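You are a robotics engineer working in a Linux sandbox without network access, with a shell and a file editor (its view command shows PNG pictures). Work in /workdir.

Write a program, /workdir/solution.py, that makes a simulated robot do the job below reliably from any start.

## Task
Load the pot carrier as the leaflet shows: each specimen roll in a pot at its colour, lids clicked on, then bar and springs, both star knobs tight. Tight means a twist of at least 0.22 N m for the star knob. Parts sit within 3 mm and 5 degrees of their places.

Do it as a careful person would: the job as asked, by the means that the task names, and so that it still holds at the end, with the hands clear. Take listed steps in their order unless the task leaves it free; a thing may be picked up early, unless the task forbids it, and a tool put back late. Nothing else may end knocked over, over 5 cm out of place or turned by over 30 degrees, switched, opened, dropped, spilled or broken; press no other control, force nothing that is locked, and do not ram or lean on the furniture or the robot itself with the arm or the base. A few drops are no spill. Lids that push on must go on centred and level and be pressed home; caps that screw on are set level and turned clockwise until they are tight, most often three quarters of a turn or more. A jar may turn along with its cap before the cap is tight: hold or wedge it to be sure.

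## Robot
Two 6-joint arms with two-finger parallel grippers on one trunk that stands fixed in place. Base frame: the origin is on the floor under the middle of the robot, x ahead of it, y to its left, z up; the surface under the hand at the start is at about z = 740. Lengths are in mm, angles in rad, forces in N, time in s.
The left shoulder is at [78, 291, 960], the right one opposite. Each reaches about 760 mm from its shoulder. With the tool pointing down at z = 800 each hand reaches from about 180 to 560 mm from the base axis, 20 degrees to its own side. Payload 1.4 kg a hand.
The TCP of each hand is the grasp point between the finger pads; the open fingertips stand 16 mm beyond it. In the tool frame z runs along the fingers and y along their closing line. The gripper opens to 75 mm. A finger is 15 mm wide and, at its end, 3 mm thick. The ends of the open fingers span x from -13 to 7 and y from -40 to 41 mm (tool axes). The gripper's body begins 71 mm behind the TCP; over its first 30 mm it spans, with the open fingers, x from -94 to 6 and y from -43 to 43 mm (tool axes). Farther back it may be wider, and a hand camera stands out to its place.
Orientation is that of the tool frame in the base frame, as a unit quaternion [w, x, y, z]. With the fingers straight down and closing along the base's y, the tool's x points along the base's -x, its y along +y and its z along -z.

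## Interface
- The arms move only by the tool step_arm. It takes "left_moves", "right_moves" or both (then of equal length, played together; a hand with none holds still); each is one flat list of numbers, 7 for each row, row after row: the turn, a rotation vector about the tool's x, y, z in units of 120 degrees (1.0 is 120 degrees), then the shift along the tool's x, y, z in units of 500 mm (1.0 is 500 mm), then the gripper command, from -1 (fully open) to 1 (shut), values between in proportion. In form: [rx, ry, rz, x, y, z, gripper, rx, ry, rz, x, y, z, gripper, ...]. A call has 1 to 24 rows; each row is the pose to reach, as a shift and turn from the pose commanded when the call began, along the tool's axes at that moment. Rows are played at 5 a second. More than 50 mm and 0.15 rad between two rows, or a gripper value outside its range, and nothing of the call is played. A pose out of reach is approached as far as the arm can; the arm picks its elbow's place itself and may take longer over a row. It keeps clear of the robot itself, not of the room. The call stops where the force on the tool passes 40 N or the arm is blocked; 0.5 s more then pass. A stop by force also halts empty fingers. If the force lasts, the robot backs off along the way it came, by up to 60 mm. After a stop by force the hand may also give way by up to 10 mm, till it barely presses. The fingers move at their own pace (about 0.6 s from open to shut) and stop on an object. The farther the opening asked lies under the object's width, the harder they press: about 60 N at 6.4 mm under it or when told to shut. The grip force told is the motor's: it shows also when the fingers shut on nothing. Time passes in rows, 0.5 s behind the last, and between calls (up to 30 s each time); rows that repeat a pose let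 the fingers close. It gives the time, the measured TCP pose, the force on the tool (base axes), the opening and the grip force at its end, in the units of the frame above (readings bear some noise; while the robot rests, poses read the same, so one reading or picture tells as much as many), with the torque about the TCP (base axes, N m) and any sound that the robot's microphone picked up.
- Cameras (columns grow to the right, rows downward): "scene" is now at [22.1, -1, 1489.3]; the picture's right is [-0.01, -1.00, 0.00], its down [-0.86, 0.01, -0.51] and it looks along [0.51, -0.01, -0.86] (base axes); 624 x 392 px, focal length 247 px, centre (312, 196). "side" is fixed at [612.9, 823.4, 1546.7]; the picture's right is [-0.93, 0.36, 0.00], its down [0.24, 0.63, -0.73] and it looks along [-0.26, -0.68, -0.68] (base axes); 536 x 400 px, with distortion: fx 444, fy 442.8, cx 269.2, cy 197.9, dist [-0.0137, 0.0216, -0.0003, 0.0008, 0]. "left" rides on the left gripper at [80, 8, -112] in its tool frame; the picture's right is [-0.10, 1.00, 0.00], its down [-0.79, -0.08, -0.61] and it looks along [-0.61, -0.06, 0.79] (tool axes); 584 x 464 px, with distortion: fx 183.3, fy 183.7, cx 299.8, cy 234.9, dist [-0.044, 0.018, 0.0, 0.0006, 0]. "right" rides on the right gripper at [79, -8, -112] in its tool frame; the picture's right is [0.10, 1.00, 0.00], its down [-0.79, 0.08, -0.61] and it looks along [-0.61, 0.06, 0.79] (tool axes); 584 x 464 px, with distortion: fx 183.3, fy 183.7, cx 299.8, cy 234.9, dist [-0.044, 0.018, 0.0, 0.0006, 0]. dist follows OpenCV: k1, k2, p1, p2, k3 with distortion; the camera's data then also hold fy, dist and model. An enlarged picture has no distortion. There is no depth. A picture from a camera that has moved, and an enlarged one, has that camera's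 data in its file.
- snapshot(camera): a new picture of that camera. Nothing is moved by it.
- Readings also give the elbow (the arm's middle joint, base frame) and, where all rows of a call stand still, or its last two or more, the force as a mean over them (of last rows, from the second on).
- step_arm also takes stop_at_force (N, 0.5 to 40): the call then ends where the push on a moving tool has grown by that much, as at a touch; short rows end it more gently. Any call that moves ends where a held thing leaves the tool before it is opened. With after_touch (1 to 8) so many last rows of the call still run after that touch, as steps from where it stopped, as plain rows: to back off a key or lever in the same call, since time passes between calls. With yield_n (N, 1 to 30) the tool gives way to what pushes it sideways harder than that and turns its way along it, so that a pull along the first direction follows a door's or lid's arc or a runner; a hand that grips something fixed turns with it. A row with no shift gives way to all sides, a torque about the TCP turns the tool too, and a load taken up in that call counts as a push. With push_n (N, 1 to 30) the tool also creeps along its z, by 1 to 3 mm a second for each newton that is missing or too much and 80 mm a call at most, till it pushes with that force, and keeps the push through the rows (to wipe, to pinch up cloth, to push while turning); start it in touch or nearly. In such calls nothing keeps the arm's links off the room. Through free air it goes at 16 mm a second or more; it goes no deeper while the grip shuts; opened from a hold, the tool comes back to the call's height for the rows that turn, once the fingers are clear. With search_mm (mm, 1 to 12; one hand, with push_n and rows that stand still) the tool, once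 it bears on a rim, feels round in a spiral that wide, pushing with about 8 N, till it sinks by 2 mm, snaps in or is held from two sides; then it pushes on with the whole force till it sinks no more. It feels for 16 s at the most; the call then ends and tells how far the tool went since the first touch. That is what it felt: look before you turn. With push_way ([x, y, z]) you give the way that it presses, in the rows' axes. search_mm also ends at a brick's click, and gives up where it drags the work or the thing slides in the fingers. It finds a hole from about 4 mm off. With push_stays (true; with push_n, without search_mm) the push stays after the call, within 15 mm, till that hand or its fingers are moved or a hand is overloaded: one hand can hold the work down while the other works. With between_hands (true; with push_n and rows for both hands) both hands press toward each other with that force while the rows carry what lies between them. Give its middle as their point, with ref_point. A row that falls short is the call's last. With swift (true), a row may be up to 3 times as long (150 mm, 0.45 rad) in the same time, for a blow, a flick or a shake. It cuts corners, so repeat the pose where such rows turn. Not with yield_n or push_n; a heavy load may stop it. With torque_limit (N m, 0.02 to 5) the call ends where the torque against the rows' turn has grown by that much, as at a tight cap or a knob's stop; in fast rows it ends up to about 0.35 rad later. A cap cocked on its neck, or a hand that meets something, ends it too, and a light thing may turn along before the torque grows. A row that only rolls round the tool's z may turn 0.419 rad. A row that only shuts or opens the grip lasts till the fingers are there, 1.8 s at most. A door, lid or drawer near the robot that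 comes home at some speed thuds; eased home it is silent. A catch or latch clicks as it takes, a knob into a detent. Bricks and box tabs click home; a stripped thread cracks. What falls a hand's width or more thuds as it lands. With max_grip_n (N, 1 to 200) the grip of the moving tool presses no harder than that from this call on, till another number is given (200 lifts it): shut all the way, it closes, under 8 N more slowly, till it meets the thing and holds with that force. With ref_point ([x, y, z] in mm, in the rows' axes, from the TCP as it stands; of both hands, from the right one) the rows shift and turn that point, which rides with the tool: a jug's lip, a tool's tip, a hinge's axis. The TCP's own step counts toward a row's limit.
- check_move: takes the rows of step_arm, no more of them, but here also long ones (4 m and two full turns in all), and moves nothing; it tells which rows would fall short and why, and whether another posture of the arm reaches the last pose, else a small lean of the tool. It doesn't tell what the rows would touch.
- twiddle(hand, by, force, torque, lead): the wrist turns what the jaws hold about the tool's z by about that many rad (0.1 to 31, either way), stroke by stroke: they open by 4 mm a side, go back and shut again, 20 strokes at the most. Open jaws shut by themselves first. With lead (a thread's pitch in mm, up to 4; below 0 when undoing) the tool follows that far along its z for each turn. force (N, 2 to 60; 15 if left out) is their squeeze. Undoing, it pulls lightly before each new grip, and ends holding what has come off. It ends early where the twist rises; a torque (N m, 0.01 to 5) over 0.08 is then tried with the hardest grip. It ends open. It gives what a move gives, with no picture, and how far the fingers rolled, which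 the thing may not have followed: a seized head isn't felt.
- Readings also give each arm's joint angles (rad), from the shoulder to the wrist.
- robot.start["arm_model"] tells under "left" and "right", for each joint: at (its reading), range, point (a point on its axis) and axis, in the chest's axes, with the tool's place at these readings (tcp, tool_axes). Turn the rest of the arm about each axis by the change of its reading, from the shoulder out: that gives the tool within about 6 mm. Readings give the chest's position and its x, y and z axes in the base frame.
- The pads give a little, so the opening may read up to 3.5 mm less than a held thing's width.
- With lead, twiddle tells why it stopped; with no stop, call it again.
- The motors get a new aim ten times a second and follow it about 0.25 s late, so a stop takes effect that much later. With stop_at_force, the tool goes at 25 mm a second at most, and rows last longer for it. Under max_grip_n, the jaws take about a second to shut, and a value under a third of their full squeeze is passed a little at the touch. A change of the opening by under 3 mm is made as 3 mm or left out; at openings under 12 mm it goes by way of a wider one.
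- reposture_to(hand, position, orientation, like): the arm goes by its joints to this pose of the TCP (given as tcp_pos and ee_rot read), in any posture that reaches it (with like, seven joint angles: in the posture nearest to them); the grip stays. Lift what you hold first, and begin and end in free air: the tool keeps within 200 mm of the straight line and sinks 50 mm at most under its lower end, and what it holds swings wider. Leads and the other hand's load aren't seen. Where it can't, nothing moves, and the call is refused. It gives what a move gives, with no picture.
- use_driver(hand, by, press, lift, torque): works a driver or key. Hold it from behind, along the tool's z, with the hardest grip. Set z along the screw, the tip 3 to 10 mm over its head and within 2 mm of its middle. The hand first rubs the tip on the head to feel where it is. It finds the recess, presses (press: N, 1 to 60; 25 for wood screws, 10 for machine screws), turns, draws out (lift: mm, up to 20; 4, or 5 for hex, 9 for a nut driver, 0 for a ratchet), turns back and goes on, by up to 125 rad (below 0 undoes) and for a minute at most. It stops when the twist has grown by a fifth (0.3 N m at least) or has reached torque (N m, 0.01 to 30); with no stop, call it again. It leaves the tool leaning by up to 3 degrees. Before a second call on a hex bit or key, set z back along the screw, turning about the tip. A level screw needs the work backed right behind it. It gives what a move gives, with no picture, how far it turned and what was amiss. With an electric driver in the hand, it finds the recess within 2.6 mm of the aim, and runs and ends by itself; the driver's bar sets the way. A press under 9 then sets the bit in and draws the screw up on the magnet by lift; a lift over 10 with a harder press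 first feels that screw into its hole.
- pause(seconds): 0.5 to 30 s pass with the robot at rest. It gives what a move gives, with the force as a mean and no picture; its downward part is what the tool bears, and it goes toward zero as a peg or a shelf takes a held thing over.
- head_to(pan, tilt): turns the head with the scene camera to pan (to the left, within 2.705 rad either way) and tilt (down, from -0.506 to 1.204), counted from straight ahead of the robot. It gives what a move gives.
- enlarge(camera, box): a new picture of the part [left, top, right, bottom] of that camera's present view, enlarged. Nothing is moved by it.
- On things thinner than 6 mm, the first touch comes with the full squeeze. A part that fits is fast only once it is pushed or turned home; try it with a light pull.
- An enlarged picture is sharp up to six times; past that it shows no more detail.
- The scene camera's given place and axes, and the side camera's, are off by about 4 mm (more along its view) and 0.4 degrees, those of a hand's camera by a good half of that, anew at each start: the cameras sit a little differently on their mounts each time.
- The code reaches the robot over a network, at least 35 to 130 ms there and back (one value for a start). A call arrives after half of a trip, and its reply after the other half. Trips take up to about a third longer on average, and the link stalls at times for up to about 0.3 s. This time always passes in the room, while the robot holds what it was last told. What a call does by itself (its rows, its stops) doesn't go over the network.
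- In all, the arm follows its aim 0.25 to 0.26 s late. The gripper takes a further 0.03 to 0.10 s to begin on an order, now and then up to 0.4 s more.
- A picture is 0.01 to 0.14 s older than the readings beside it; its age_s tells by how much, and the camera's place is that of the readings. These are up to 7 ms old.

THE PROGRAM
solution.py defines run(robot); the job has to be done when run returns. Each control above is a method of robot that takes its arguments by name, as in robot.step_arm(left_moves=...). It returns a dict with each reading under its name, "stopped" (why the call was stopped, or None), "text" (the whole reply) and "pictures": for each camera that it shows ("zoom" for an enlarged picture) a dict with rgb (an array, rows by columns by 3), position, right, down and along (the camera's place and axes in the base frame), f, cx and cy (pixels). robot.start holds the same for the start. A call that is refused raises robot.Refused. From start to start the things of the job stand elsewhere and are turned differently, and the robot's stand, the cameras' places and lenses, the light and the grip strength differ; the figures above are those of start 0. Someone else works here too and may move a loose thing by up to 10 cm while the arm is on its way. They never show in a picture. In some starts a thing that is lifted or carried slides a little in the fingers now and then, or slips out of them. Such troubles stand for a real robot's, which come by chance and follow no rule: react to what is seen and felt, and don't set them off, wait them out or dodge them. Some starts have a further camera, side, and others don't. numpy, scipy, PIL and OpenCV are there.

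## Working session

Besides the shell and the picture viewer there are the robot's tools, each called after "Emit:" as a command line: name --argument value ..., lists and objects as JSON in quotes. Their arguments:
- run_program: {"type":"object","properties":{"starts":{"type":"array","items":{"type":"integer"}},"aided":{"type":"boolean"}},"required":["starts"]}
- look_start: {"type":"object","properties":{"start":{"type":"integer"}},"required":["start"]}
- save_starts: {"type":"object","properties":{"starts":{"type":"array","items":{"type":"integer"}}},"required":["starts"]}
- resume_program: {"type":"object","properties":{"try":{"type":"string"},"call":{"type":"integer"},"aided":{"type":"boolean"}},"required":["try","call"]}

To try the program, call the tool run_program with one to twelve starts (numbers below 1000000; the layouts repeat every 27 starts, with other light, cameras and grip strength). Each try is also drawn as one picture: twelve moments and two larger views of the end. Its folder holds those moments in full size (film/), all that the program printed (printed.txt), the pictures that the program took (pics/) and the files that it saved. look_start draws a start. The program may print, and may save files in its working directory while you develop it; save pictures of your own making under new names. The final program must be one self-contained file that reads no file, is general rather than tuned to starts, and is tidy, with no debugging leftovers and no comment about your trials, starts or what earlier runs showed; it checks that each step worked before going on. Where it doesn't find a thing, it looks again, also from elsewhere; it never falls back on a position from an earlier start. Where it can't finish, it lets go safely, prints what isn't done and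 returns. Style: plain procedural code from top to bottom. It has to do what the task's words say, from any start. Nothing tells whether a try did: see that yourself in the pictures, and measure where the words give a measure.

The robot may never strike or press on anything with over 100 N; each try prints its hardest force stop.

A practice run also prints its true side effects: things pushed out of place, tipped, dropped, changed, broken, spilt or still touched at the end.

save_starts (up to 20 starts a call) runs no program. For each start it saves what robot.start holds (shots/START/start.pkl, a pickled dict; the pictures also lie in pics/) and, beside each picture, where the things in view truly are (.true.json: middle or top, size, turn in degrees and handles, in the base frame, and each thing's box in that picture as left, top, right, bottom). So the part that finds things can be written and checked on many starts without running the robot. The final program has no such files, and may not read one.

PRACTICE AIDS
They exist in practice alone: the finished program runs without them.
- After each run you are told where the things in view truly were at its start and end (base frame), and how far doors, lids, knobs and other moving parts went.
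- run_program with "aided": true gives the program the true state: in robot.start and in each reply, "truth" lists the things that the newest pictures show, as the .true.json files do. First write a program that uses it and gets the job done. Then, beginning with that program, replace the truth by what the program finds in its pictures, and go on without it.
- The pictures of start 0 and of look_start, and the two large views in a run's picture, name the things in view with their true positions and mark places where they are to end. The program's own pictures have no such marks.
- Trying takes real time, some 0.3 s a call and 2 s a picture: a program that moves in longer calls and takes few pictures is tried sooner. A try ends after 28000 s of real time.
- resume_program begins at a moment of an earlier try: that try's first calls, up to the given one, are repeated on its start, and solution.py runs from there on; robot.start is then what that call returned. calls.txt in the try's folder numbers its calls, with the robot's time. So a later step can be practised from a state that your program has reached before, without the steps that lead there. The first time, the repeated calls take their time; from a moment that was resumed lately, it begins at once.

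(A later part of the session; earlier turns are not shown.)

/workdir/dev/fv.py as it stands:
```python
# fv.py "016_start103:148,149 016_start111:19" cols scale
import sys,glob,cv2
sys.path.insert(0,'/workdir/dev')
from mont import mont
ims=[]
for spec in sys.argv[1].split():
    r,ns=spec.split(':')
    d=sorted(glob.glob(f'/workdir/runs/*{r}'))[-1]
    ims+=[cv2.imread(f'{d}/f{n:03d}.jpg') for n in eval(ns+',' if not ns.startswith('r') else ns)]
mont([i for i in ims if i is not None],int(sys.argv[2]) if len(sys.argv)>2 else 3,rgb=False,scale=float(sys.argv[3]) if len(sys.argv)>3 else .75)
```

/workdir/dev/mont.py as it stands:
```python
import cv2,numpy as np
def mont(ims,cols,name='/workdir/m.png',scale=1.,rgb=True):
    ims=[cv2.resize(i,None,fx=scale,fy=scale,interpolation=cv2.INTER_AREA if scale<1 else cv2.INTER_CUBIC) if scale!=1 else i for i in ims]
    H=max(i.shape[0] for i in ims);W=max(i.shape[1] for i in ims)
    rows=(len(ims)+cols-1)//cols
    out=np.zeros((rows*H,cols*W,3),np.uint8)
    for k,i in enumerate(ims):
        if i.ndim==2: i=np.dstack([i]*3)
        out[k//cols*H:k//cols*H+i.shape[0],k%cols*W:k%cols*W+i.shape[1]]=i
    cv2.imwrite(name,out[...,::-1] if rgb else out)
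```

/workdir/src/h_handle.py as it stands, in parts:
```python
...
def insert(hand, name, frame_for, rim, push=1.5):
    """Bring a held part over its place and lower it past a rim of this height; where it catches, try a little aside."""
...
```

```bash
cd /workdir && sed -n 226,254p runs/019_start127/log.txt | cut -c1-200; echo ...; sed -n 256,330p runs/019_start127/log.txt | cut -c1-200; ls runs/019_start127 | grep -v -E "^(v|f)[0-9]+" | tr '\n' ' '
```

```text
fetch lid 4 [ 535.78 -271.16  748.  ] 0 1.52 right [72. 35.] False
   way 0.51 [[-54.0, -495.0, 1021.0], [-54.0, -495.0, 1027.0], [485.0, -294.0, 1017.0], [512.0, -295.0, 854.0]]
   look 179 {'lid 4': (1.0, 0.92)}
   head 181 {}
   look 183 {'carrier': (1.0, 0.56), 'lid 4': (1.0, 0.87)}
   settle 0 1.24
   look 185 {'lid 4': (1.0, 0.72)}
   settle 1 0.72
   call 473 t 690.1 right 6 {'max_grip_n': 30} F [-0.2, -0.7, 1.0] M [0.0, 0.03, -0.01] w 52.8 29.9 None []
   yaw 0 0.28
   low way [33, 33, 34, 47, 53, 53, 47, 37, 33, 33, 33, 33, 42, 47, 47, 47, 71, 92, 115, 125, 127, 127]
   look 187 {'lid 4': (0.74, 0.99), 'pot 2': (0.63, 0.48)}
   in hand 0.5 True [ 0.17 -0.05  0.02] [ 0.05 -0.45  0.  ]
   settle 2 0.51
   look 189 {'lid 4': (0.74, 0.98)}
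   in hand 0.5 True [ 0.27 -0.06 -0.1 ] [ 0.06 -0.68  0.  ]
   settle 0 0.46
   peck 0 7.0 [-0.53  0.5   0.14]
   down [-1.2   0.16 -1.83]
   push 3 [4.1, 3.1, 4.0] [-0.12  0.69 -1.95]
   push 6 [0.3, 0.5, 5.9] [-0.36  0.02 -3.95]
   push 9 [-3.0, -1.6, 8.4] [-0.93  0.01 -5.35]
   push 12 [-0.9, -0.9, 11.3] [-0.76  0.15 -5.95]
   push 15 [-4.0, -1.2, 15.7] [-0.6   0.51 -7.35]
   push 18 [-5.1, -2.5, 15.3] [-1.22  0.99 -8.35]
   push 21 [-3.4, -1.3, 19.3] [-0.82  0.79 -9.05]
   call 494 t 721.1 right 2 {} F [-3.2, -2.4, 21.5] M [-0.08, -0.05, -0.02] w 52.8 30.0 None ['heard: snap']
   push 24 [-3.2, -2.4, 21.5] [ -0.92   0.79 -10.85]
placed lid 4 clicked 728.9
...
fetch lid 1 [ 754.68 -353.2   748.  ] 0 4.74 right [ 0. 50.] False
   drag plan 0.6485250713909744 12 (array([-69.8 ,   5.34,   0.  ]), array([  -5.,   68.,  -26.,  -86.,  -10., -100.]))
   way 0.44 [[509.0, 38.0, 875.0], [509.0, 38.0, 875.0], [720.0, -343.0, 866.0], [720.0, -343.0, 847.0]]
   look 191 {'lid 1': (1.0, 0.94)}
   head 193 {}
   look 195 {'lid 1': (0.77, 0.59)}
   settle 6 0.83
   look 197 {'lid 1': (0.85, 0.04)}
MISHAP the lid 1 is not where it was 756.4 {'call': 325, 'pic': 197}
   way 0.52 [[646.0, -340.0, 778.0], [650.0, -340.0, 1026.0], [-54.0, -495.0, 1038.0], [-54.0, -495.0, 1019.0]]
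  found lid 1 (array([ 671.96, -346.86,  748.  ]), 0) [ 691.77 -348.28  748.  ]
fetch lid 1 [ 671.96 -346.86  748.  ] 0 0.88 right [ 0. 35.] False
   way 0.5 [[-55.0, -495.0, 1021.0], [-55.0, -495.0, 1021.0], [619.0, -338.0, 996.0], [626.0, -339.0, 851.0]]
   look 206 {'lid 1': (1.0, 1.0)}
   head 208 {}
   look 210 {'carrier': (1.0, 0.53), 'lid 1': (1.0, 1.0)}
   settle 5 2.17
   look 212 {'lid 1': (1.0, 0.76)}
   settle 2 0.67
   call 553 t 805.0 right 6 {'max_grip_n': 30} F [1.1, 0.4, -0.3] M [0.0, 0.03, -0.02] w 53.1 29.4 None []
   yaw 6 0.29
   low way [32, 32, 31, 31, 31, 31, 36, 45, 45, 45, 45, 45, 45, 46, 62, 84, 107, 123, 123, 125]
   look 214 {'pot 1': (0.62, 0.44), 'lid 1': (0.73, 0.94)}
   in hand 0.5 True [ 0.06  0.   -0.11] [-0.05 -0.06  0.  ]
   settle 5 0.7
   look 216 {'lid 1': (0.72, 0.94)}
   in hand 0.5 True [ 0.15 -0.01 -0.26] [-0.06 -0.37  0.  ]
   settle 4 0.76
   peck 0 7.0 [2.28 0.92 5.99]
   settle 0 0.58
   look 218 {'lid 1': (0.72, 0.81)}
   in hand 0.5 True [ 0.24 -0.01 -0.32] [-0.06 -0.53  0.  ]
   settle 0 0.36
   peck 1 7.0 [1.9  0.53 5.88]
   settle 4 0.7
   peck 2 7.0 [3.36 0.5  5.98]
   settle 5 0.89
   peck 3 7.0 [0.14 2.19 5.73]
   settle 3 0.83
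   look 220 {'pot 1': (0.32, 0.0), 'lid 1': (0.73, 0.9)}
   in hand 0.5 True [ 0.31 -0.02 -0.28] [-0.06 -0.69  0.  ]
   settle 6 0.45
   peck 4 7.0 [1.7 2.7 5.9]
   settle 6 1.14
   peck 5 7.0 [2.08 0.27 5.7 ]
   settle 6 0.6
   peck 6 7.0 [1.02 1.6  5.77]
   settle 2 0.57
   peck 7 7.0 [1.12 1.18 5.99]
   settle 6 1.07
   look 222 {'lid 1': (0.72, 0.84)}
   in hand 0.5 True [ 0.38 -0.02 -0.21] [-0.07 -0.74  0.  ]
   settle 2 0.7
   peck 8 7.0 [4.86 0.95 5.92]
   settle 2 0.65
   peck 9 7.0 [0.03 1.77 5.98]
   settle 5 0.91
   peck 10 7.0 [1.22 3.81 5.97]
   settle 6 0.71
   peck 11 7.0 [ 2.81 -1.35  5.94]
   settle 6 3.64
   look 224 {'pot 1': (0.47, 0.6), 'lid 1': (0.73, 0.95)}
   in hand 0.5 True [ 0.42 -0.02 -0.17] [-0.08 -0.8   0.  ]
   settle 3 0.37
   look 226 {'lid 1': (0.71, 0.88)}
   in hand 0.5 True [ 0.45 -0.03 -0.25] [-0.07 -0.89  0.  ]
   settle 3 0.76
   peck 12 7.0 [3.22 2.13 5.74]
   settle 6 1.34
   peck 13 7.0 [-0.21  0.9   5.72]
   settle 4 0.86
   peck 14 7.0 [0.76 2.96 5.83]
   settle 4 0.54
   peck 15 7.0 [2.8  0.65 6.05]
MISHAP the lid 1 does not go in 958.1 {'call': 468, 'pic': 226}
c014.png c177.png c204.png c237.png c268.png c301.png c332.png c369.png c404.png calls.txt cp_load_lid-108.pkl cp_load_pot-108.pkl cp_load_pot-36.pkl cp_load_pot108.pkl cp_load_pot36.pkl cp_load_roll-108.pkl cp_load_roll-36.pkl cp_load_roll108.pkl cp_load_roll36.pkl film film.png joints.txt log.txt pics printed.txt solution.py 
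```

```bash
cd /workdir && python3 dev/fv.py "019_start127:213,214,216,218,220,224" 3 1 && grep -n "placed\|pot" runs/019_start127/log.txt | sed -n 1,40p | cut -c1-170
```

```text
16:fetch pot 4 [432.68 186.21 780.  ] 0 0.87 right [ 0. 35.] False
18:   look 40 {'pot 4': (1.0, 0.98)}
20:   look 44 {'blue roll': (0.75, 0.48), 'pot 4': (1.0, 0.96)}
22:   look 46 {'pot 4': (1.0, 0.86)}
27:   look 48 {'pot 4': (0.88, 0.71)}
30:   look 50 {'pot 4': (0.9, 0.59)}
33:   look 52 {'pot 4': (0.9, 0.8)}
38:   look 54 {'pot 4': (1.0, 0.99)}
39:placed pot 4 True [-0.76 -0.42  0.  ] [0. 0. 0.] 131.6
40:checkpoint load_pot108 131.6 cpu 19 rss 251
41:fetch pot 3 [542.3 254.2 780. ] 0 1.37 left [ 0. 40.] False
44:   look 56 {'pot 3': (1.0, 1.0)}
46:   look 60 {'pot 3': (1.0, 0.87)}
48:   look 62 {'pot 3': (1.0, 0.67)}
53:   look 64 {'carrier': (0.55, 1.0), 'pot 3': (0.73, 0.94)}
56:   look 66 {'carrier': (0.64, 0.94), 'pot 3': (0.73, 0.94)}
61:   look 68 {'carrier': (0.95, 0.92), 'pot 3': (1.0, 0.95)}
62:placed pot 3 True [-0.32  0.12  0.  ] [0. 0. 0.] 206.5
63:checkpoint load_pot36 206.5 cpu 22 rss 251
64:fetch pot 1 [611.68 334.16 780.  ] 0 0.6 left [ 0. 30.] False
66:   look 70 {'pot 1': (1.0, 1.0)}
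68:   look 74 {'pot 1': (1.0, 0.99)}
70:   look 76 {'pot 1': (1.0, 0.55)}
75:   look 78 {'carrier': (0.75, 0.96), 'pot 1': (0.86, 0.94)}
78:   look 80 {'carrier': (0.7, 0.99), 'pot 1': (0.86, 0.94)}
81:   look 82 {'carrier': (0.64, 0.99), 'pot 1': (0.84, 0.95)}
84:   look 84 {'carrier': (0.67, 0.99), 'pot 1': (0.84, 0.94)}
89:   look 86 {'carrier': (1.0, 0.98), 'pot 1': (1.0, 0.61)}
90:placed pot 1 True [-0.76 -0.35  0.  ] [0. 0. 0.] 274.4
91:checkpoint load_pot-36 274.4 cpu 27 rss 251
92:fetch pot 2 [627.   177.33 780.  ] 0 1.77 left [ 0. 25.] False
94:   look 88 {'pot 2': (1.0, 1.0)}
96:   look 92 {'pot 2': (1.0, 0.93)}
98:   look 94 {'pot 2': (1.0, 0.78)}
103:   look 96 {'pot 2': (0.8, 0.99)}
106:   look 98 {'pot 2': (0.77, 0.95)}
109:   look 100 {'pot 2': (0.77, 0.95)}
112:   look 102 {'pot 2': (0.8, 0.97)}
117:   look 104 {'pot 2': (0.83, 0.65)}
118:placed pot 2 True [-0.25 -0.36  0.  ] [0. 0. 0.] 330.2
```

View /workdir/m.png

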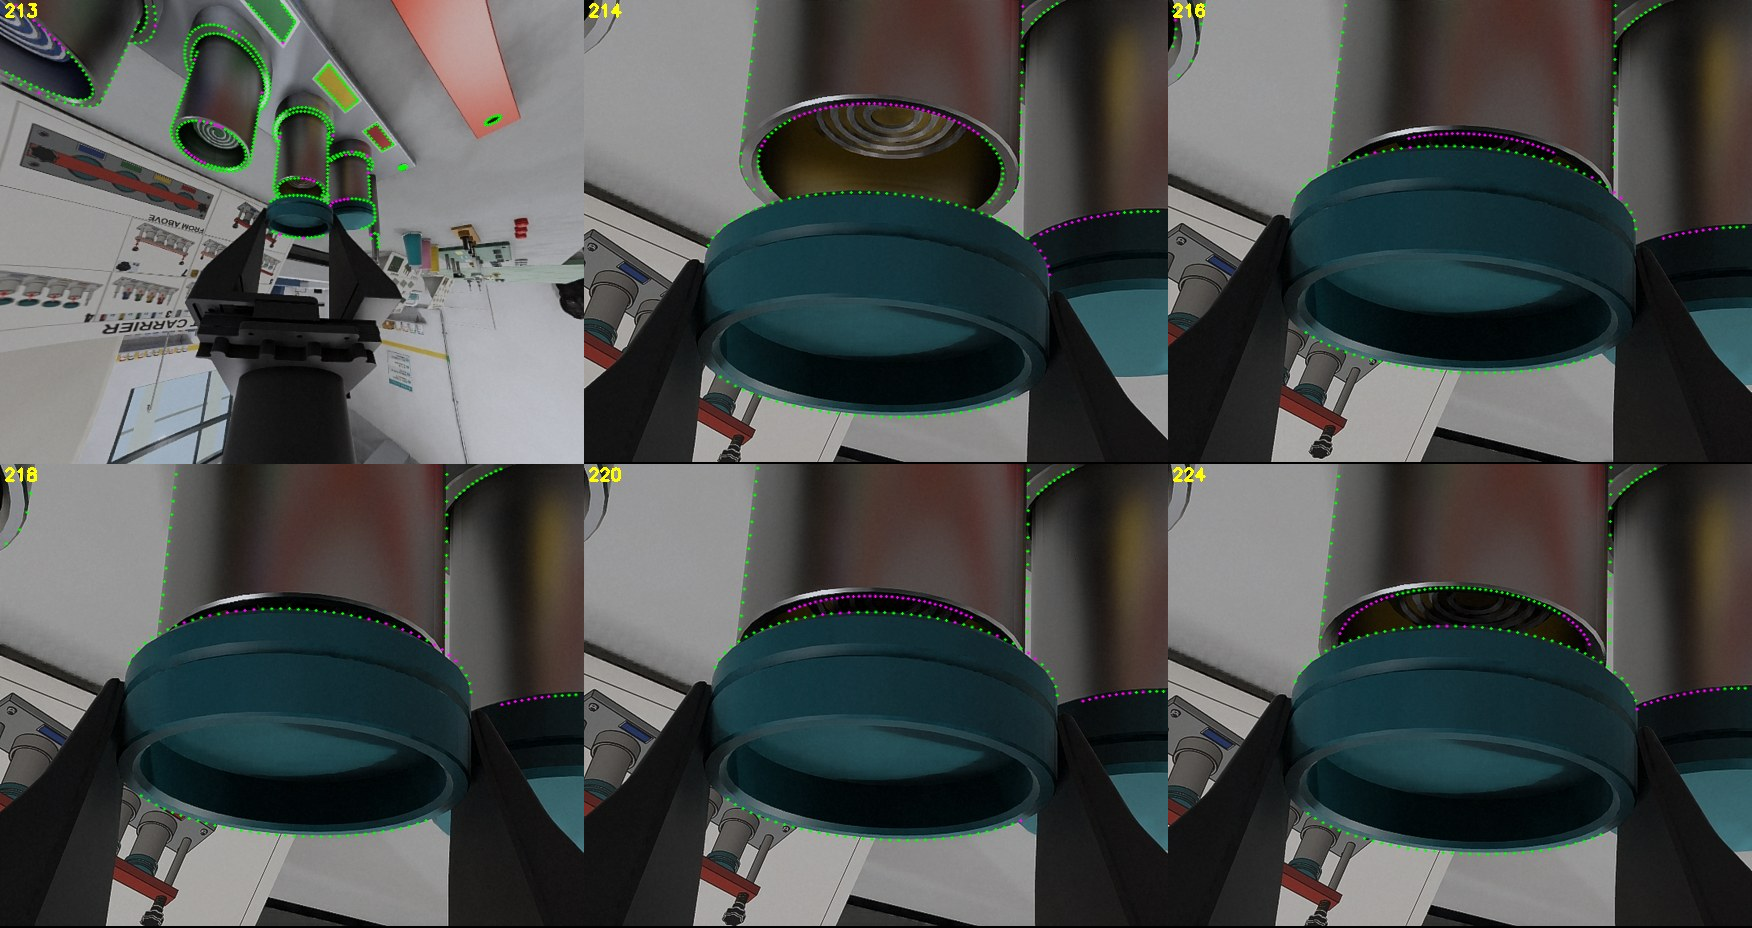

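```bash
cd /workdir && python3 dev/fv.py "019_start127:191,195,196,197,206,208,210,179,183" 3 1; cat dev/exp8.py
```

```text
KEEP = False
def run(robot):
    connect(robot); survey()
    name = max(loose('lid'), key=lambda n: distance_from('right', where(n)[:3, 3]))
    h = 'right'; home = where(name)[:3, 3]
    def stroke(tilt, roll, push, step, way, off):
        p = where(name)[:3, 3]
        rotation = turn(2, bearing(h, p)) @ turn(1, -np.radians(tilt)) @ POINT_DOWN @ turn(2, np.radians(roll))
        share = np.exp(-2 * (FINGERTIP - FINGERTIP.mean(0)) @ rotation[2])
        tool = pose(rotation, p + 16 * UP + off * unit(way) - rotation @ (share @ FINGERTIP / share.sum()))
        if grip_prices(h, relief(name), [shift(z=3) @ tool], 0, 20)[0] > 9: return 'skip'
        offset = tool[:3, 3] - p
        tool_for = lambda height: pose(tool[:3, :3], where(name)[:3, 3] + offset + height * UP)
        use(h); arms[h]['asked'] = 0; travel(h, lifted(h, tool_for(25), 0)); look_at(h, name); slide(h, tool_for(5)); settle(h, tool_for(5), 2)
        slide(h, tool_for(-1), 3, free=False); drive(h, [arms[h]['goal']], free=False, push=max(push, 1.5))
        p = where(name)[:3, 3]; t0 = where(h)
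        r = slide(h, shift(*way) @ where(h), step, free=False, push=push); t1 = where(h)
        lift_off(h); put(name, None, shift(*0.6 * way) @ where(name), ON_TABLE * 14); ok = look_at(h, name)
        return '%.0f/%.0f%s' % ((where(name)[:3, 3] - p) @ unit(way), (t1 - t0)[:3, 3] @ unit(way), '' if ok else '?')
    inward = np.r_[unit((shoulder(h) - home)[:2]), 0]
    for tilt, roll, push, step, off in [(45, r, 2.5, 5, -5) for r in (0, 45, 90, -45, -90)] + [(60, 90, 2.5, 5, -5), (60, -90, 2.5, 5, -5), (60, 45, 2.5, 5, -5), (45, 0, 1, 5, -5), (45, 0, 2.5, 15, -5), (45, 0, 2.5, 2, -5), (45, 90, 5, 5, -5), (45, 90, 5, 15, -5), (45, 90, 1, 5, -5), (45, 90, 2.5, 5, 10), (45, 0, 2.5, 5, -15)]:
        try:
            back = (where(name)[:3, 3] - home) @ inward
            if back > 25: stroke(45, 90, 2.5, 5, home - where(name)[:3, 3], -5)
            print((tilt, roll, push, step, off), stroke(tilt, roll, push, step, 30 * inward, off), end='; ')
        except RuntimeError as e: print('err', e); survey()
    park(h)
```

View /workdir/m.png

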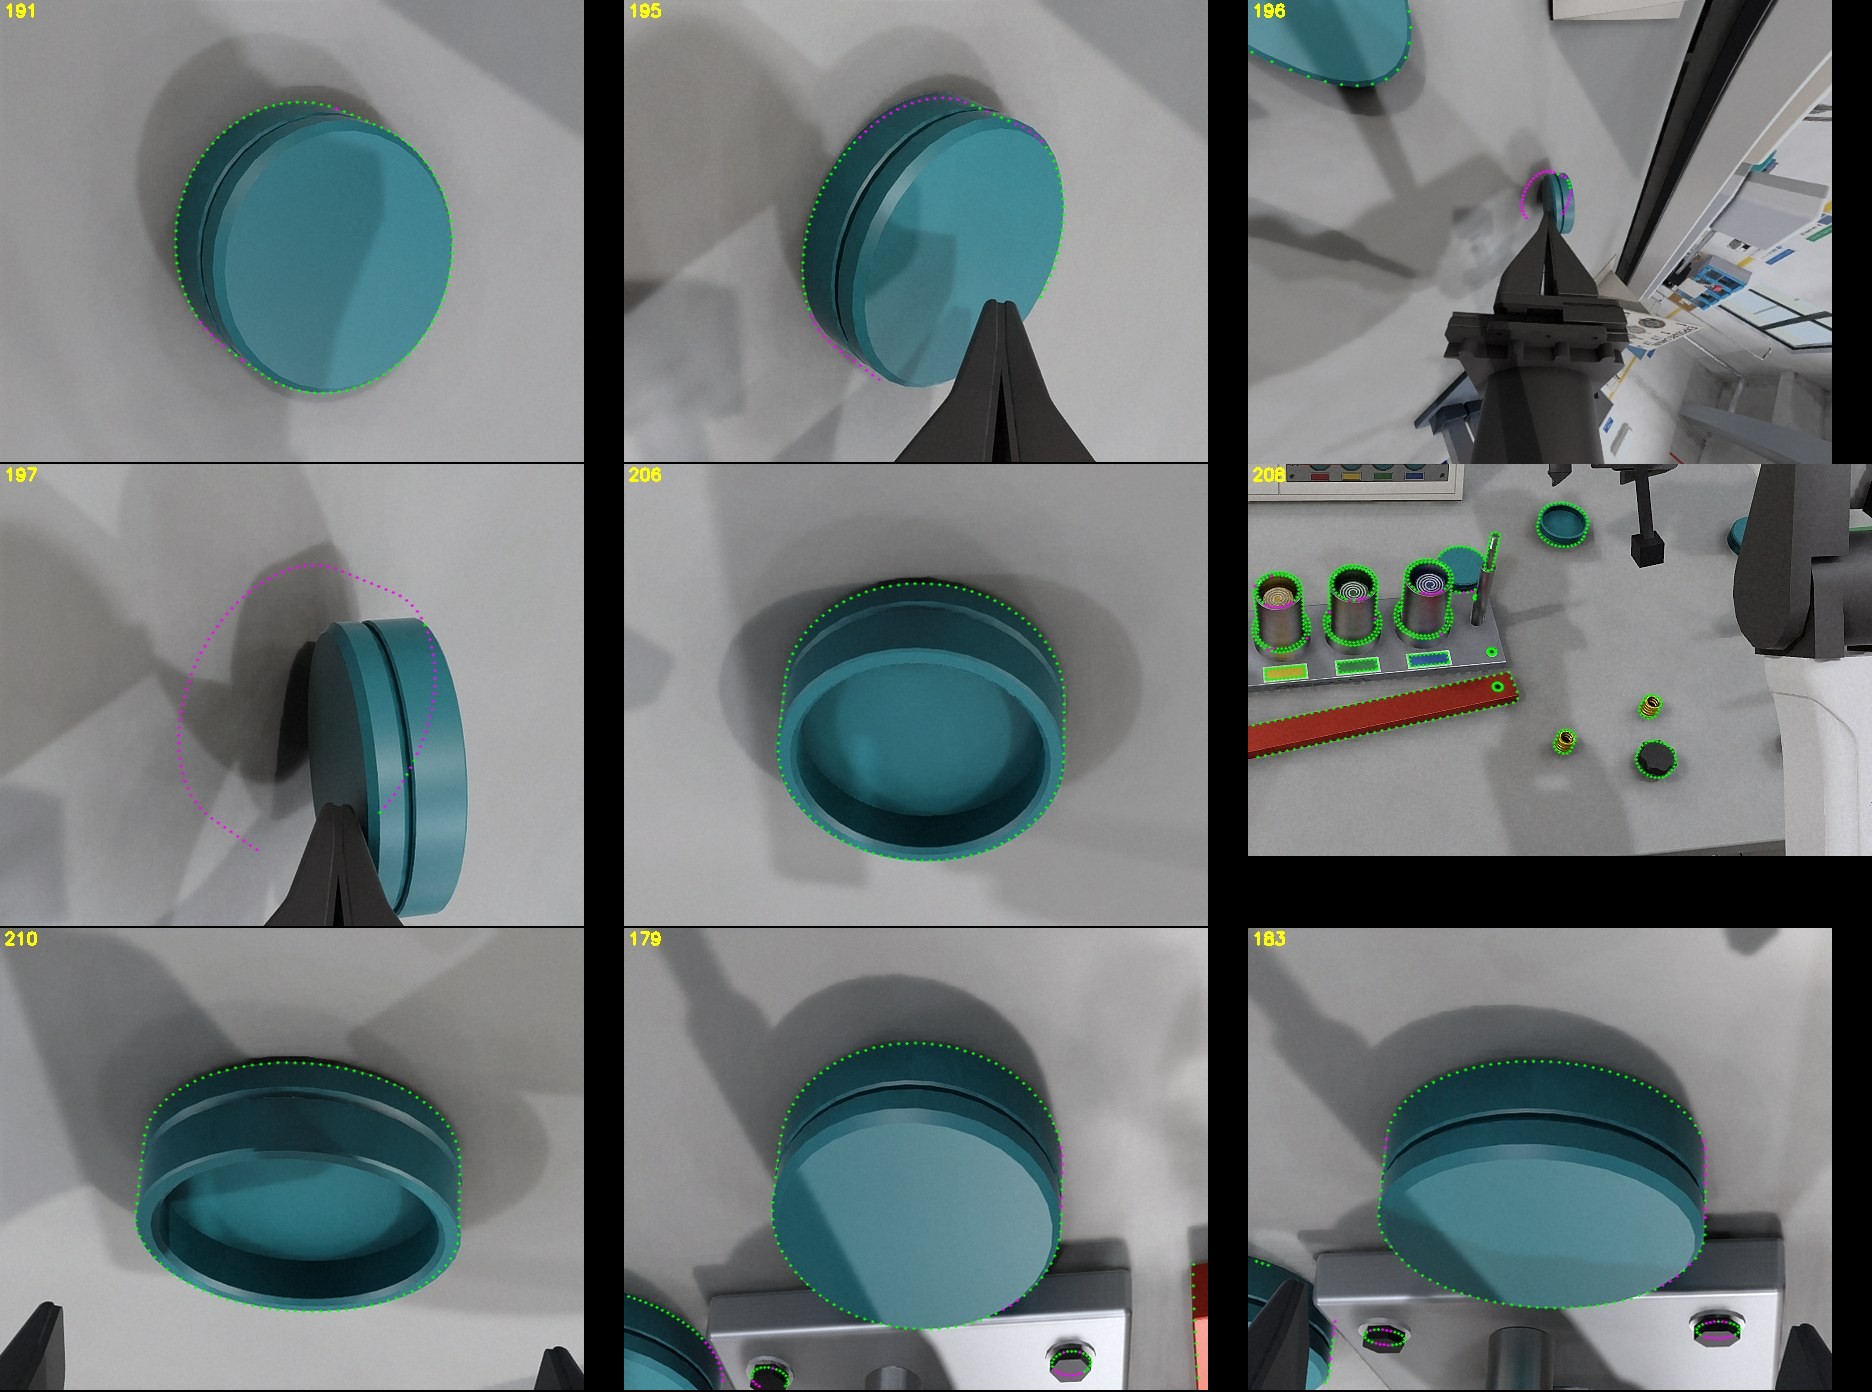

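```bash
cd /workdir && cat runs/0*/printed.txt | grep Mishap | sed -E 's/[0-9]//g' | sort | uniq -c | sort -rn | head -30; grep -l -i "slip\|left the tool\|thud" runs/*/log.txt | tr '\n' ' '; for s in 138 129 128 122; do echo == $s; grep -B7 -A3 MISHAP runs/019_start$s/log.txt | cut -c1-210; done
```

```text
     20 Mishap: the lid  is not where it was
     15 Mishap: the pot  is not where it was
     13 Mishap: the fingers did not get round the lid 
      8 Mishap: the lid  is out of reach
      7 Mishap: the lid  does not go in
      6 Mishap: the pot  is out of reach
      6 Mishap: the left arm was stopped on its way
      6 Mishap: cannot find: red roll
      5 Mishap: cannot find: red roll, yellow roll, blue roll
      5 Mishap: -. is not a number from - to 
      4 Mishap: cannot find: pot 
      3 Mishap: the lid  cannot be brought to its place
      3 Mishap: the fingers did not get round the pot 
      2 Mishap: the spring  cannot be set down as it is held
      2 Mishap: something seems to have moved: lid 
      1 Mishap: the knob  is not on its post
runs/016_start102/log.txt runs/016_start110/log.txt runs/017_start104/log.txt runs/019_start128/log.txt == 138
   look 124 {'green roll': (1.0, 0.52), 'pot 3': (1.0, 0.91)}
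placed pot 3 True [0.04 0.38 0.  ] [0. 0. 0.] 464.5
checkpoint load_pot-108 464.5 cpu 37 rss 253
fetch red roll [434.2   96.44 771.5 ] 0 2.1 right [ 0. 35.] False
   way 0.44 [[547.0, -20.0, 850.0], [547.0, -20.0, 868.0], [424.0, 72.0, 870.0], [423.0, 72.0, 858.0]]
   look 126 {'carrier': (0.83, 0.58), 'red roll': (1.0, 0.95)}
   head 128 {'lid 2': (1.0, 0.0)}
MISHAP something seems to have moved: lid 2 472.4 {'call': 185, 'pic': 128}
   way 0.43 [[423.0, 74.0, 859.0], [423.0, 74.0, 859.0], [-54.0, -495.0, 1019.0], [-54.0, -495.0, 1019.0]]
fetch red roll [434.36  96.51 771.5 ] 0 2.23 left [ 0. 35.] False
   way 12.5 [[-56.0, 497.0, 1019.0], [-56.0, 497.0, 1019.0], [409.0, 104.0, 1004.0], [407.0, 104.0, 860.0]]
--
   head 297 {}
   look 299 {'spring 1': (1.0, 0.99)}
   settle 0 1.54
   look 301 {'lid 1': (0.55, 0.59), 'spring 1': (0.56, 0.97)}
   settle 3 1.23
   call 871 t 1212.4 right 6 {'max_grip_n': 15} F [0.5, 0.2, 0.8] M [0.02, 0.04, 0.02] w 17.2 15.0 None []
   yaw -108 inf
MISHAP the spring 1 cannot be set down as it is held 1214.0 {'call': 571, 'pic': 301}
   low way [58, 36]
   look 303 {'spring 1': (0.39, 0.95)}
   in hand 0.5 True [-0.09  0.02  0.15] [-0.01 -0.45  0.  ]
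== 129
   head 261 {}
   look 263 {'carrier': (1.0, 0.59), 'spring 2': (1.0, 0.99), 'knob 2': (0.44, 0.62)}
   settle 1 1.21
   look 265 {'spring 2': (1.0, 0.9)}
   settle 1 0.85
   call 760 t 1007.8 left 6 {'max_grip_n': 15} F [-0.3, -1.0, 1.2] M [0.05, 0.04, 0.03] w 17.4 13.5 None []
   yaw -108 inf
MISHAP the spring 2 cannot be set down as it is held 1009.4 {'call': 496, 'pic': 265}
   low way [55, 35]
   look 267 {'spring 2': (0.36, 0.9), 'knob 2': (0.36, 0.65)}
   in hand 0.5 True [0.23 0.02 1.15] [-0.01  0.27  0.  ]
== 128
placed blue roll blue 0.26 606.9
checkpoint load_roll108 606.9 cpu 41 rss 257
fetch lid 3 [ 631.97 -218.83  748.  ] 0 3.11 right [ 0. 30.] (array([369.43, 105.07, 740.  ]), array([0., 0., 1.]))
   way 0.5 [[-54.0, -493.0, 1019.0], [-54.0, -493.0, 1019.0], [588.0, -218.0, 995.0], [606.0, -215.0, 851.0]]
   look 156 {'lid 3': (1.0, 0.99)}
   head 158 {}
   look 160 {'lid 3': (1.0, 0.0)}
MISHAP the lid 3 is not where it was 627.7 {'call': 251, 'pic': 160}
   way 0.5 [[608.0, -217.0, 792.0], [591.0, -220.0, 990.0], [-54.0, -495.0, 1019.0], [-54.0, -495.0, 1019.0]]
  found lid 3 (array([ 556.11, -249.67,  748.  ]), 0) [ 632.07 -218.48  748.  ]
fetch lid 4 [ 531.2  -185.24  748.  ] 0 3.52 right [-84.  15.] (array([369.49, 105.23, 740.  ]), array([0., 0., 1.]))
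--
   settle 1 1.17
   look 377 {'knob 1': (1.0, 0.82)}
   settle 3 0.84
   call 1117 t 1552.9 left 6 {'max_grip_n': 50} F [-0.8, 0.0, -0.1] M [-0.02, -0.01, -0.01] w 34.7 50.0 None []
   yaw 0 0.0
   low way [41, 41, 41, 41, 41, 41, 52, 74, 99, 124, 144, 167, 183, 187]
   call 1119 t 1560.3 left 24 {} F [2.6, -1.1, 0.5] M [-0.01, 0.01, -0.02] w 0.0 43.6 stopped in row 24 (left hand): the held thing left the tool; the commanded pose is now the measured one []
MISHAP the left arm was stopped on its way 1560.3 {'call': 742, 'pic': 377}
   way 0.44 [[464.0, 185.0, 819.0], [465.0, 185.0, 863.0], [-54.0, 495.0, 1019.0], [-54.0, 495.0, 1019.0]]
  found knob 1 (array([394.48, 167.85, 758.  ]), 90) [456.86 181.71 811.29]
   way 0.46 [[-53.0, 494.0, 1018.0], [-53.0, 494.0, 1018.0], [342.0, 142.0, 915.0], [342.0, 142.0, 915.0]]
== 122
   head 132 {}
placed yellow roll yellow 0.28 522.1
checkpoint load_roll-36 522.1 cpu 36 rss 253
fetch green roll [234.24  45.89 771.5 ] 0 0.65 right [-36.  10.] False
   way 0.45 [[-54.0, -494.0, 1020.0], [-54.0, -494.0, 1020.0], [225.0, 42.0, 906.0], [225.0, 42.0, 870.0]]
   look 134 {'green roll': (1.0, 0.86)}
   head 136 {'lid 2': (1.0, 0.0), 'lid 4': (0.44, 0.0), 'knob 1': (0.33, 0.0)}
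MISHAP something seems to have moved: lid 2 539.8 {'call': 222, 'pic': 136}
   way 0.45 [[222.0, 43.0, 871.0], [222.0, 43.0, 907.0], [-54.0, -495.0, 1019.0], [-54.0, -495.0, 1019.0]]
fetch green roll [235.28  46.5  771.5 ] 0 0.93 right [24. 20.] False
   way 0.46 [[-54.0, -493.0, 1019.0], [-54.0, -493.0, 1019.0], [234.0, 29.0, 922.0], [233.0, 29.0, 868.0]]
```

```bash
cd /workdir && grep -h -A12 "left the tool" runs/016_start102/log.txt runs/016_start110/log.txt runs/017_start104/log.txt | cut -c1-190 | head -50; grep -A14 "found knob 1" runs/019_start128/log.txt | cut -c1-190 | head -40; python3 dev/fv.py "019_start138:128" "019_start122:136" 2 1 2>&1 | tail -1; cat dev/fv.py; grep -n "way [0-9][0-9]\|way [3-9]" runs/019_*/log.txt | cut -c1-150 | head -20
```

```text
   call 155 t 210.0 left 21 {} F [-2.8, 1.5, -0.5] M [0.0, -0.05, -0.02] w 0.0 38.3 stopped in row 5 (left hand): the held thing left the tool; the commanded pose is now the measured one []
MISHAP the left arm was stopped on its way 210.0 {'call': 102, 'pic': 53}
   way 0.49 [[583.0, 231.0, 868.0], [563.0, 234.0, 976.0], [-54.0, 495.0, 1019.0], [-54.0, 495.0, 1019.0]]
fetch pot 2 [578.33 234.22] 0.29 left 20 0 None
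   way 0.49 [[-56.0, 493.0, 1020.0], [-56.0, 493.0, 1020.0], [551.0, 238.0, 984.0], [561.0, 236.0, 876.0]]
   look 62 {'pot 2': (1.0, 1.0)}
   look 64 {'pot 2': (1.0, 1.0)}
   settle 0 0.98
   look 66 {'pot 2': (1.0, 0.72)}
   settle 6 2.14
   call 184 t 258.4 left 6 {'max_grip_n': 45} F [-0.1, -0.8, 1.3] M [-0.01, -0.04, 0.06] w 44.9 46.3 None []
   yaw -36 0.1
   way 0.43 [[574.0, 236.0, 824.0], [574.0, 236.0, 860.0], [494.0, 91.0, 860.0], [494.0, 91.0, 860.0]]
--
   call 239 t 321.6 left 24 {} F [-2.3, 0.3, -0.6] M [0.0, -0.03, -0.06] w 0.0 39.1 stopped in row 15 (left hand): the held thing left the tool; the commanded pose is now the measured one ['
MISHAP the left arm was stopped on its way 321.6 {'call': 157, 'pic': 82}
   way 0.51 [[689.0, 432.0, 942.0], [650.0, 424.0, 1014.0], [-54.0, 495.0, 1019.0], [-54.0, 495.0, 1019.0]]
  found pot 3 False [698.32 433.15 740.  ]
  found pot 3 [504.69 363.13] [698.32 433.15 740.  ]
fetch pot 3 [504.82 365.32] 0.29 left 15 0 None
   way 0.5 [[-55.0, 494.0, 1018.0], [-55.0, 494.0, 1018.0], [492.0, 363.0, 1003.0], [492.0, 363.0, 877.0]]
   look 98 {'pot 3': (1.0, 0.02)}
MISHAP the pot 3 is not where it was 356.9 {'call': 163, 'pic': 98}
   way 0.5 [[492.0, 361.0, 877.0], [492.0, 361.0, 1003.0], [-54.0, 495.0, 1019.0], [-54.0, 495.0, 1019.0]]
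fetch pot 3 [504.23 364.47] 0.29 left 15 0 None
   way 0.5 [[-54.0, 493.0, 1018.0], [-54.0, 493.0, 1018.0], [491.0, 363.0, 1003.0], [491.0, 363.0, 877.0]]
   look 107 {'pot 3': (1.0, 0.01)}
--
   call 83 t 140.8 left 24 {} F [1.4, 0.5, 0.5] M [-0.03, 0.02, -0.01] w 0.0 28.4 stopped in row 8 (left hand): the held thing left the tool; the commanded pose is now the measured one []
MISHAP the left arm was stopped on its way 140.8 {'call': 50, 'pic': 33}
   way 0.48 [[503.0, 446.0, 915.0], [493.0, 443.0, 969.0], [-54.0, 495.0, 1019.0], [-54.0, 495.0, 1019.0]]
  found pot 3 [624.54 375.07] [608.37 382.78 740.  ]
  found pot 4 False [505.8  447.92 740.  ]
  found pot 4 False [505.8  447.92 740.  ]
  found pot 4 False [505.8  447.92 740.  ]
  found pot 4 False [505.8  447.92 740.  ]
  found pot 4 False [505.8  447.92 740.  ]
MISHAP cannot find: pot 4 174.3 {'call': 53, 'pic': 68}
  found pot 4 False None
  found pot 4 False None
  found pot 4 False None
  found knob 1 (array([394.48, 167.85, 758.  ]), 90) [456.86 181.71 811.29]
   way 0.46 [[-53.0, 494.0, 1018.0], [-53.0, 494.0, 1018.0], [342.0, 142.0, 915.0], [342.0, 142.0, 915.0]]
   way 0.46 [[343.0, 141.0, 914.0], [343.0, 141.0, 914.0], [379.0, 235.0, 914.0], [379.0, 235.0, 914.0]]
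  found knob 1 (array([395.87, 171.13, 755.84]), 60) [394.48 167.85 758.  ]
fetch knob 2 [ 354.03 -443.76  752.5 ] 0 2.52 right [-60.  10.] (array([368.42, -14.4 , 740.  ]), array([0., 0., 1.]))
   way 0.46 [[380.0, 237.0, 916.0], [380.0, 237.0, 916.0], [-54.0, 495.0, 1019.0], [-54.0, 495.0, 1019.0]]
   way 0.43 [[-57.0, -492.0, 1020.0], [-57.0, -492.0, 1020.0], [357.0, -431.0, 854.0], [357.0, -431.0, 854.0]]
   look 390 {'knob 2': (1.0, 0.97)}
   head 392 {}
   look 394 {'knob 2': (1.0, 0.99)}
   settle 0 1.63
   look 396 {'knob 2': (1.0, 0.93)}
   settle 2 0.67
   call 1155 t 1637.3 right 6 {'max_grip_n': 50} F [-0.9, 0.0, 0.6] M [-0.01, 0.02, -0.02] w 34.7 49.7 None []
   low way [43, 43, 43, 43, 43, 43, 43, 43, 43, 43, 43, 43, 43, 43, 47, 47]
   look 398 {'knob 2': (0.66, 1.0)}
   in hand 0.5 True [-0.26 -0.03 -0.53] [ 0.   -0.36  0.  ]
   settle 1 0.84
ValueError: invalid literal for int() with base 10: '019_start122:136'
# fv.py "016_start103:148,149 016_start111:19" cols scale
import sys,glob,cv2
sys.path.insert(0,'/workdir/dev')
from mont import mont
ims=[]
for spec in sys.argv[1].split():
    r,ns=spec.split(':')
    d=sorted(glob.glob(f'/workdir/runs/*{r}'))[-1]
    ims+=[cv2.imread(f'{d}/f{n:03d}.jpg') for n in eval(ns+',' if not ns.startswith('r') else ns)]
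mont([i for i in ims if i is not None],int(sys.argv[2]) if len(sys.argv)>2 else 3,rgb=False,scale=float(sys.argv[3]) if len(sys.argv)>3 else .75)
runs/019_start113/log.txt:111:   way 4.51 [[716.0, 175.0, 817.0], [718.0, 176.0, 1004.0], [-54.0, 495.0, 1019.0], [-54.0, 495.0, 1019.0]]
runs/019_start113/log.txt:114:   way 48.45 [[-54.0, 496.0, 1017.0], [-54.0, 496.0, 1017.0], [747.0, 231.0, 895.0], [747.0, 231.0, 895.0]]
runs/019_start115/log.txt:88:   way 12.52 [[380.0, 450.0, 848.0], [382.0, 450.0, 1020.0], [480.0, 816.0, 1020.0], [478.0, 817.0, 881.0]]
runs/019_start115/log.txt:103:   way 48.75 [[513.0, 863.0, 1008.0], [513.0, 863.0, 1008.0], [-54.0, 495.0, 1019.0], [-54.0, 495.0, 1019.0]]
runs/019_start115/log.txt:105:MISHAP the left arm was stopped on its way 296.2 {'call': 98, 'pic': 78}
runs/019_start119/log.txt:125:   way 48.44 [[328.0, -89.0, 827.0], [329.0, -89.0, 880.0], [-54.0, 495.0, 1019.0], [-54.0, 495.0, 1019.0]]
runs/019_start127/log.txt:43:   way 48.43 [[-53.0, 492.0, 1019.0], [-53.0, 492.0, 1019.0], [506.0, 263.0, 860.0], [506.0, 263.0, 860.0]]
runs/019_start128/log.txt:548:MISHAP the left arm was stopped on its way 1560.3 {'call': 742, 'pic': 377}
runs/019_start138/log.txt:56:   way 48.43 [[-55.0, 493.0, 1019.0], [-55.0, 493.0, 1019.0], [555.0, 317.0, 859.0], [555.0, 317.0, 859.0]]
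runs/019_start138/log.txt:154:   way 12.5 [[-56.0, 497.0, 1019.0], [-56.0, 497.0, 1019.0], [409.0, 104.0, 1004.0], [407.0, 104.0, 860.0]]
runs/019_start138/log.txt:252:   way 4.5 [[-54.0, -493.0, 1020.0], [-54.0, -493.0, 1020.0], [516.0, -445.0, 994.0], [514.0, -444.0, 850.0]]
runs/019_start138/log.txt:352:   way 12.4 [[647.0, -415.0, 781.0], [511.0, -389.0, 868.0], [505.0, -383.0, 868.0], [642.0, -409.0, 848.0]]
```

```bash
cd /workdir && python3 - <<'E'
import sys,glob,cv2
sys.path.insert(0,'dev')
from mont import mont
ims=[]
for r in ('127','138','119','113','115'):
    fs=sorted(glob.glob(f'runs/019_start{r}/c0*.png'))[:1]
    for f in fs:
        im=cv2.imread(f);cv2.putText(im,r,(4,20),0,.7,(0,0,0),2);ims.append(im)
ims+=[cv2.imread('runs/019_start138/f128.jpg'),cv2.imread('runs/019_start122/f136.jpg')]
ims+=[cv2.imread(sorted(glob.glob('runs/019_start127/f00*.jpg'))[0]),cv2.imread(sorted(glob.glob('runs/019_start115/f0*.jpg'))[0])]
mont(ims,3,rgb=False,scale=1)
E
ls runs/019_start127/pics | head -5
```

```text
000_left.json
000_left.png
000_right.json
000_right.png
000_scene.jsonTraceback (most recent call last):
  File "<stdin>", line 10, in <module>
IndexError: list index out of range
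```

View /workdir/m.png

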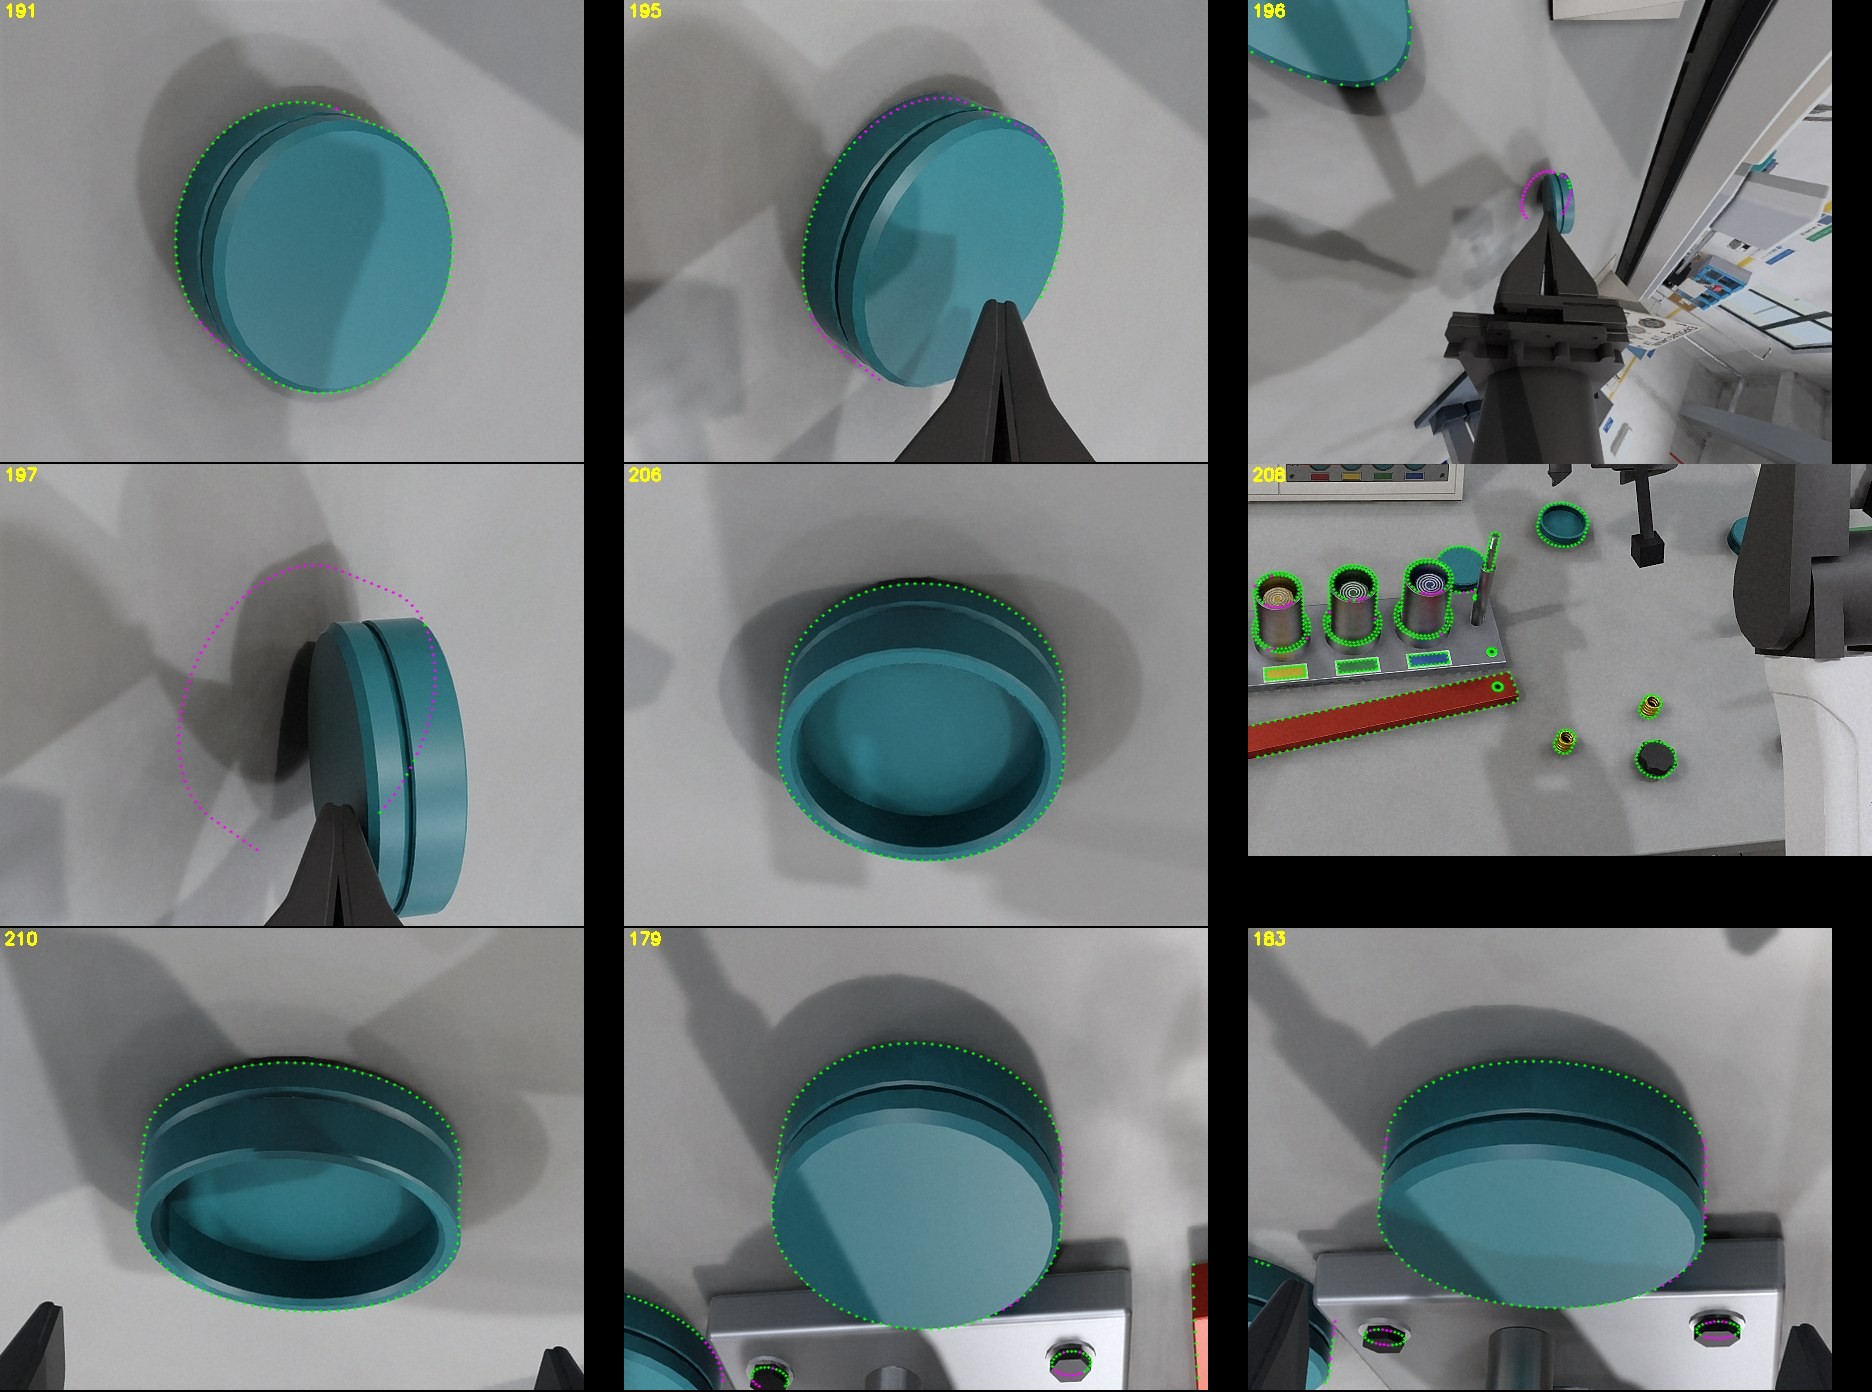

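```bash
cd /workdir && python3 - <<'E'
import sys,glob,cv2
sys.path.insert(0,'dev')
from mont import mont
ims=[]
for r in ('127','138','119','113'):
    fs=sorted(glob.glob(f'runs/019_start{r}/c0*.png'))[:1]
    for f in fs:
        im=cv2.imread(f);cv2.putText(im,r,(4,20),0,.7,(0,0,0),2);ims.append(im)
ims+=[cv2.imread('runs/019_start138/f128.jpg'),cv2.imread('runs/019_start122/f136.jpg')]
mont(ims,3,rgb=False,scale=.9)
E
```

```text
(no output)
```

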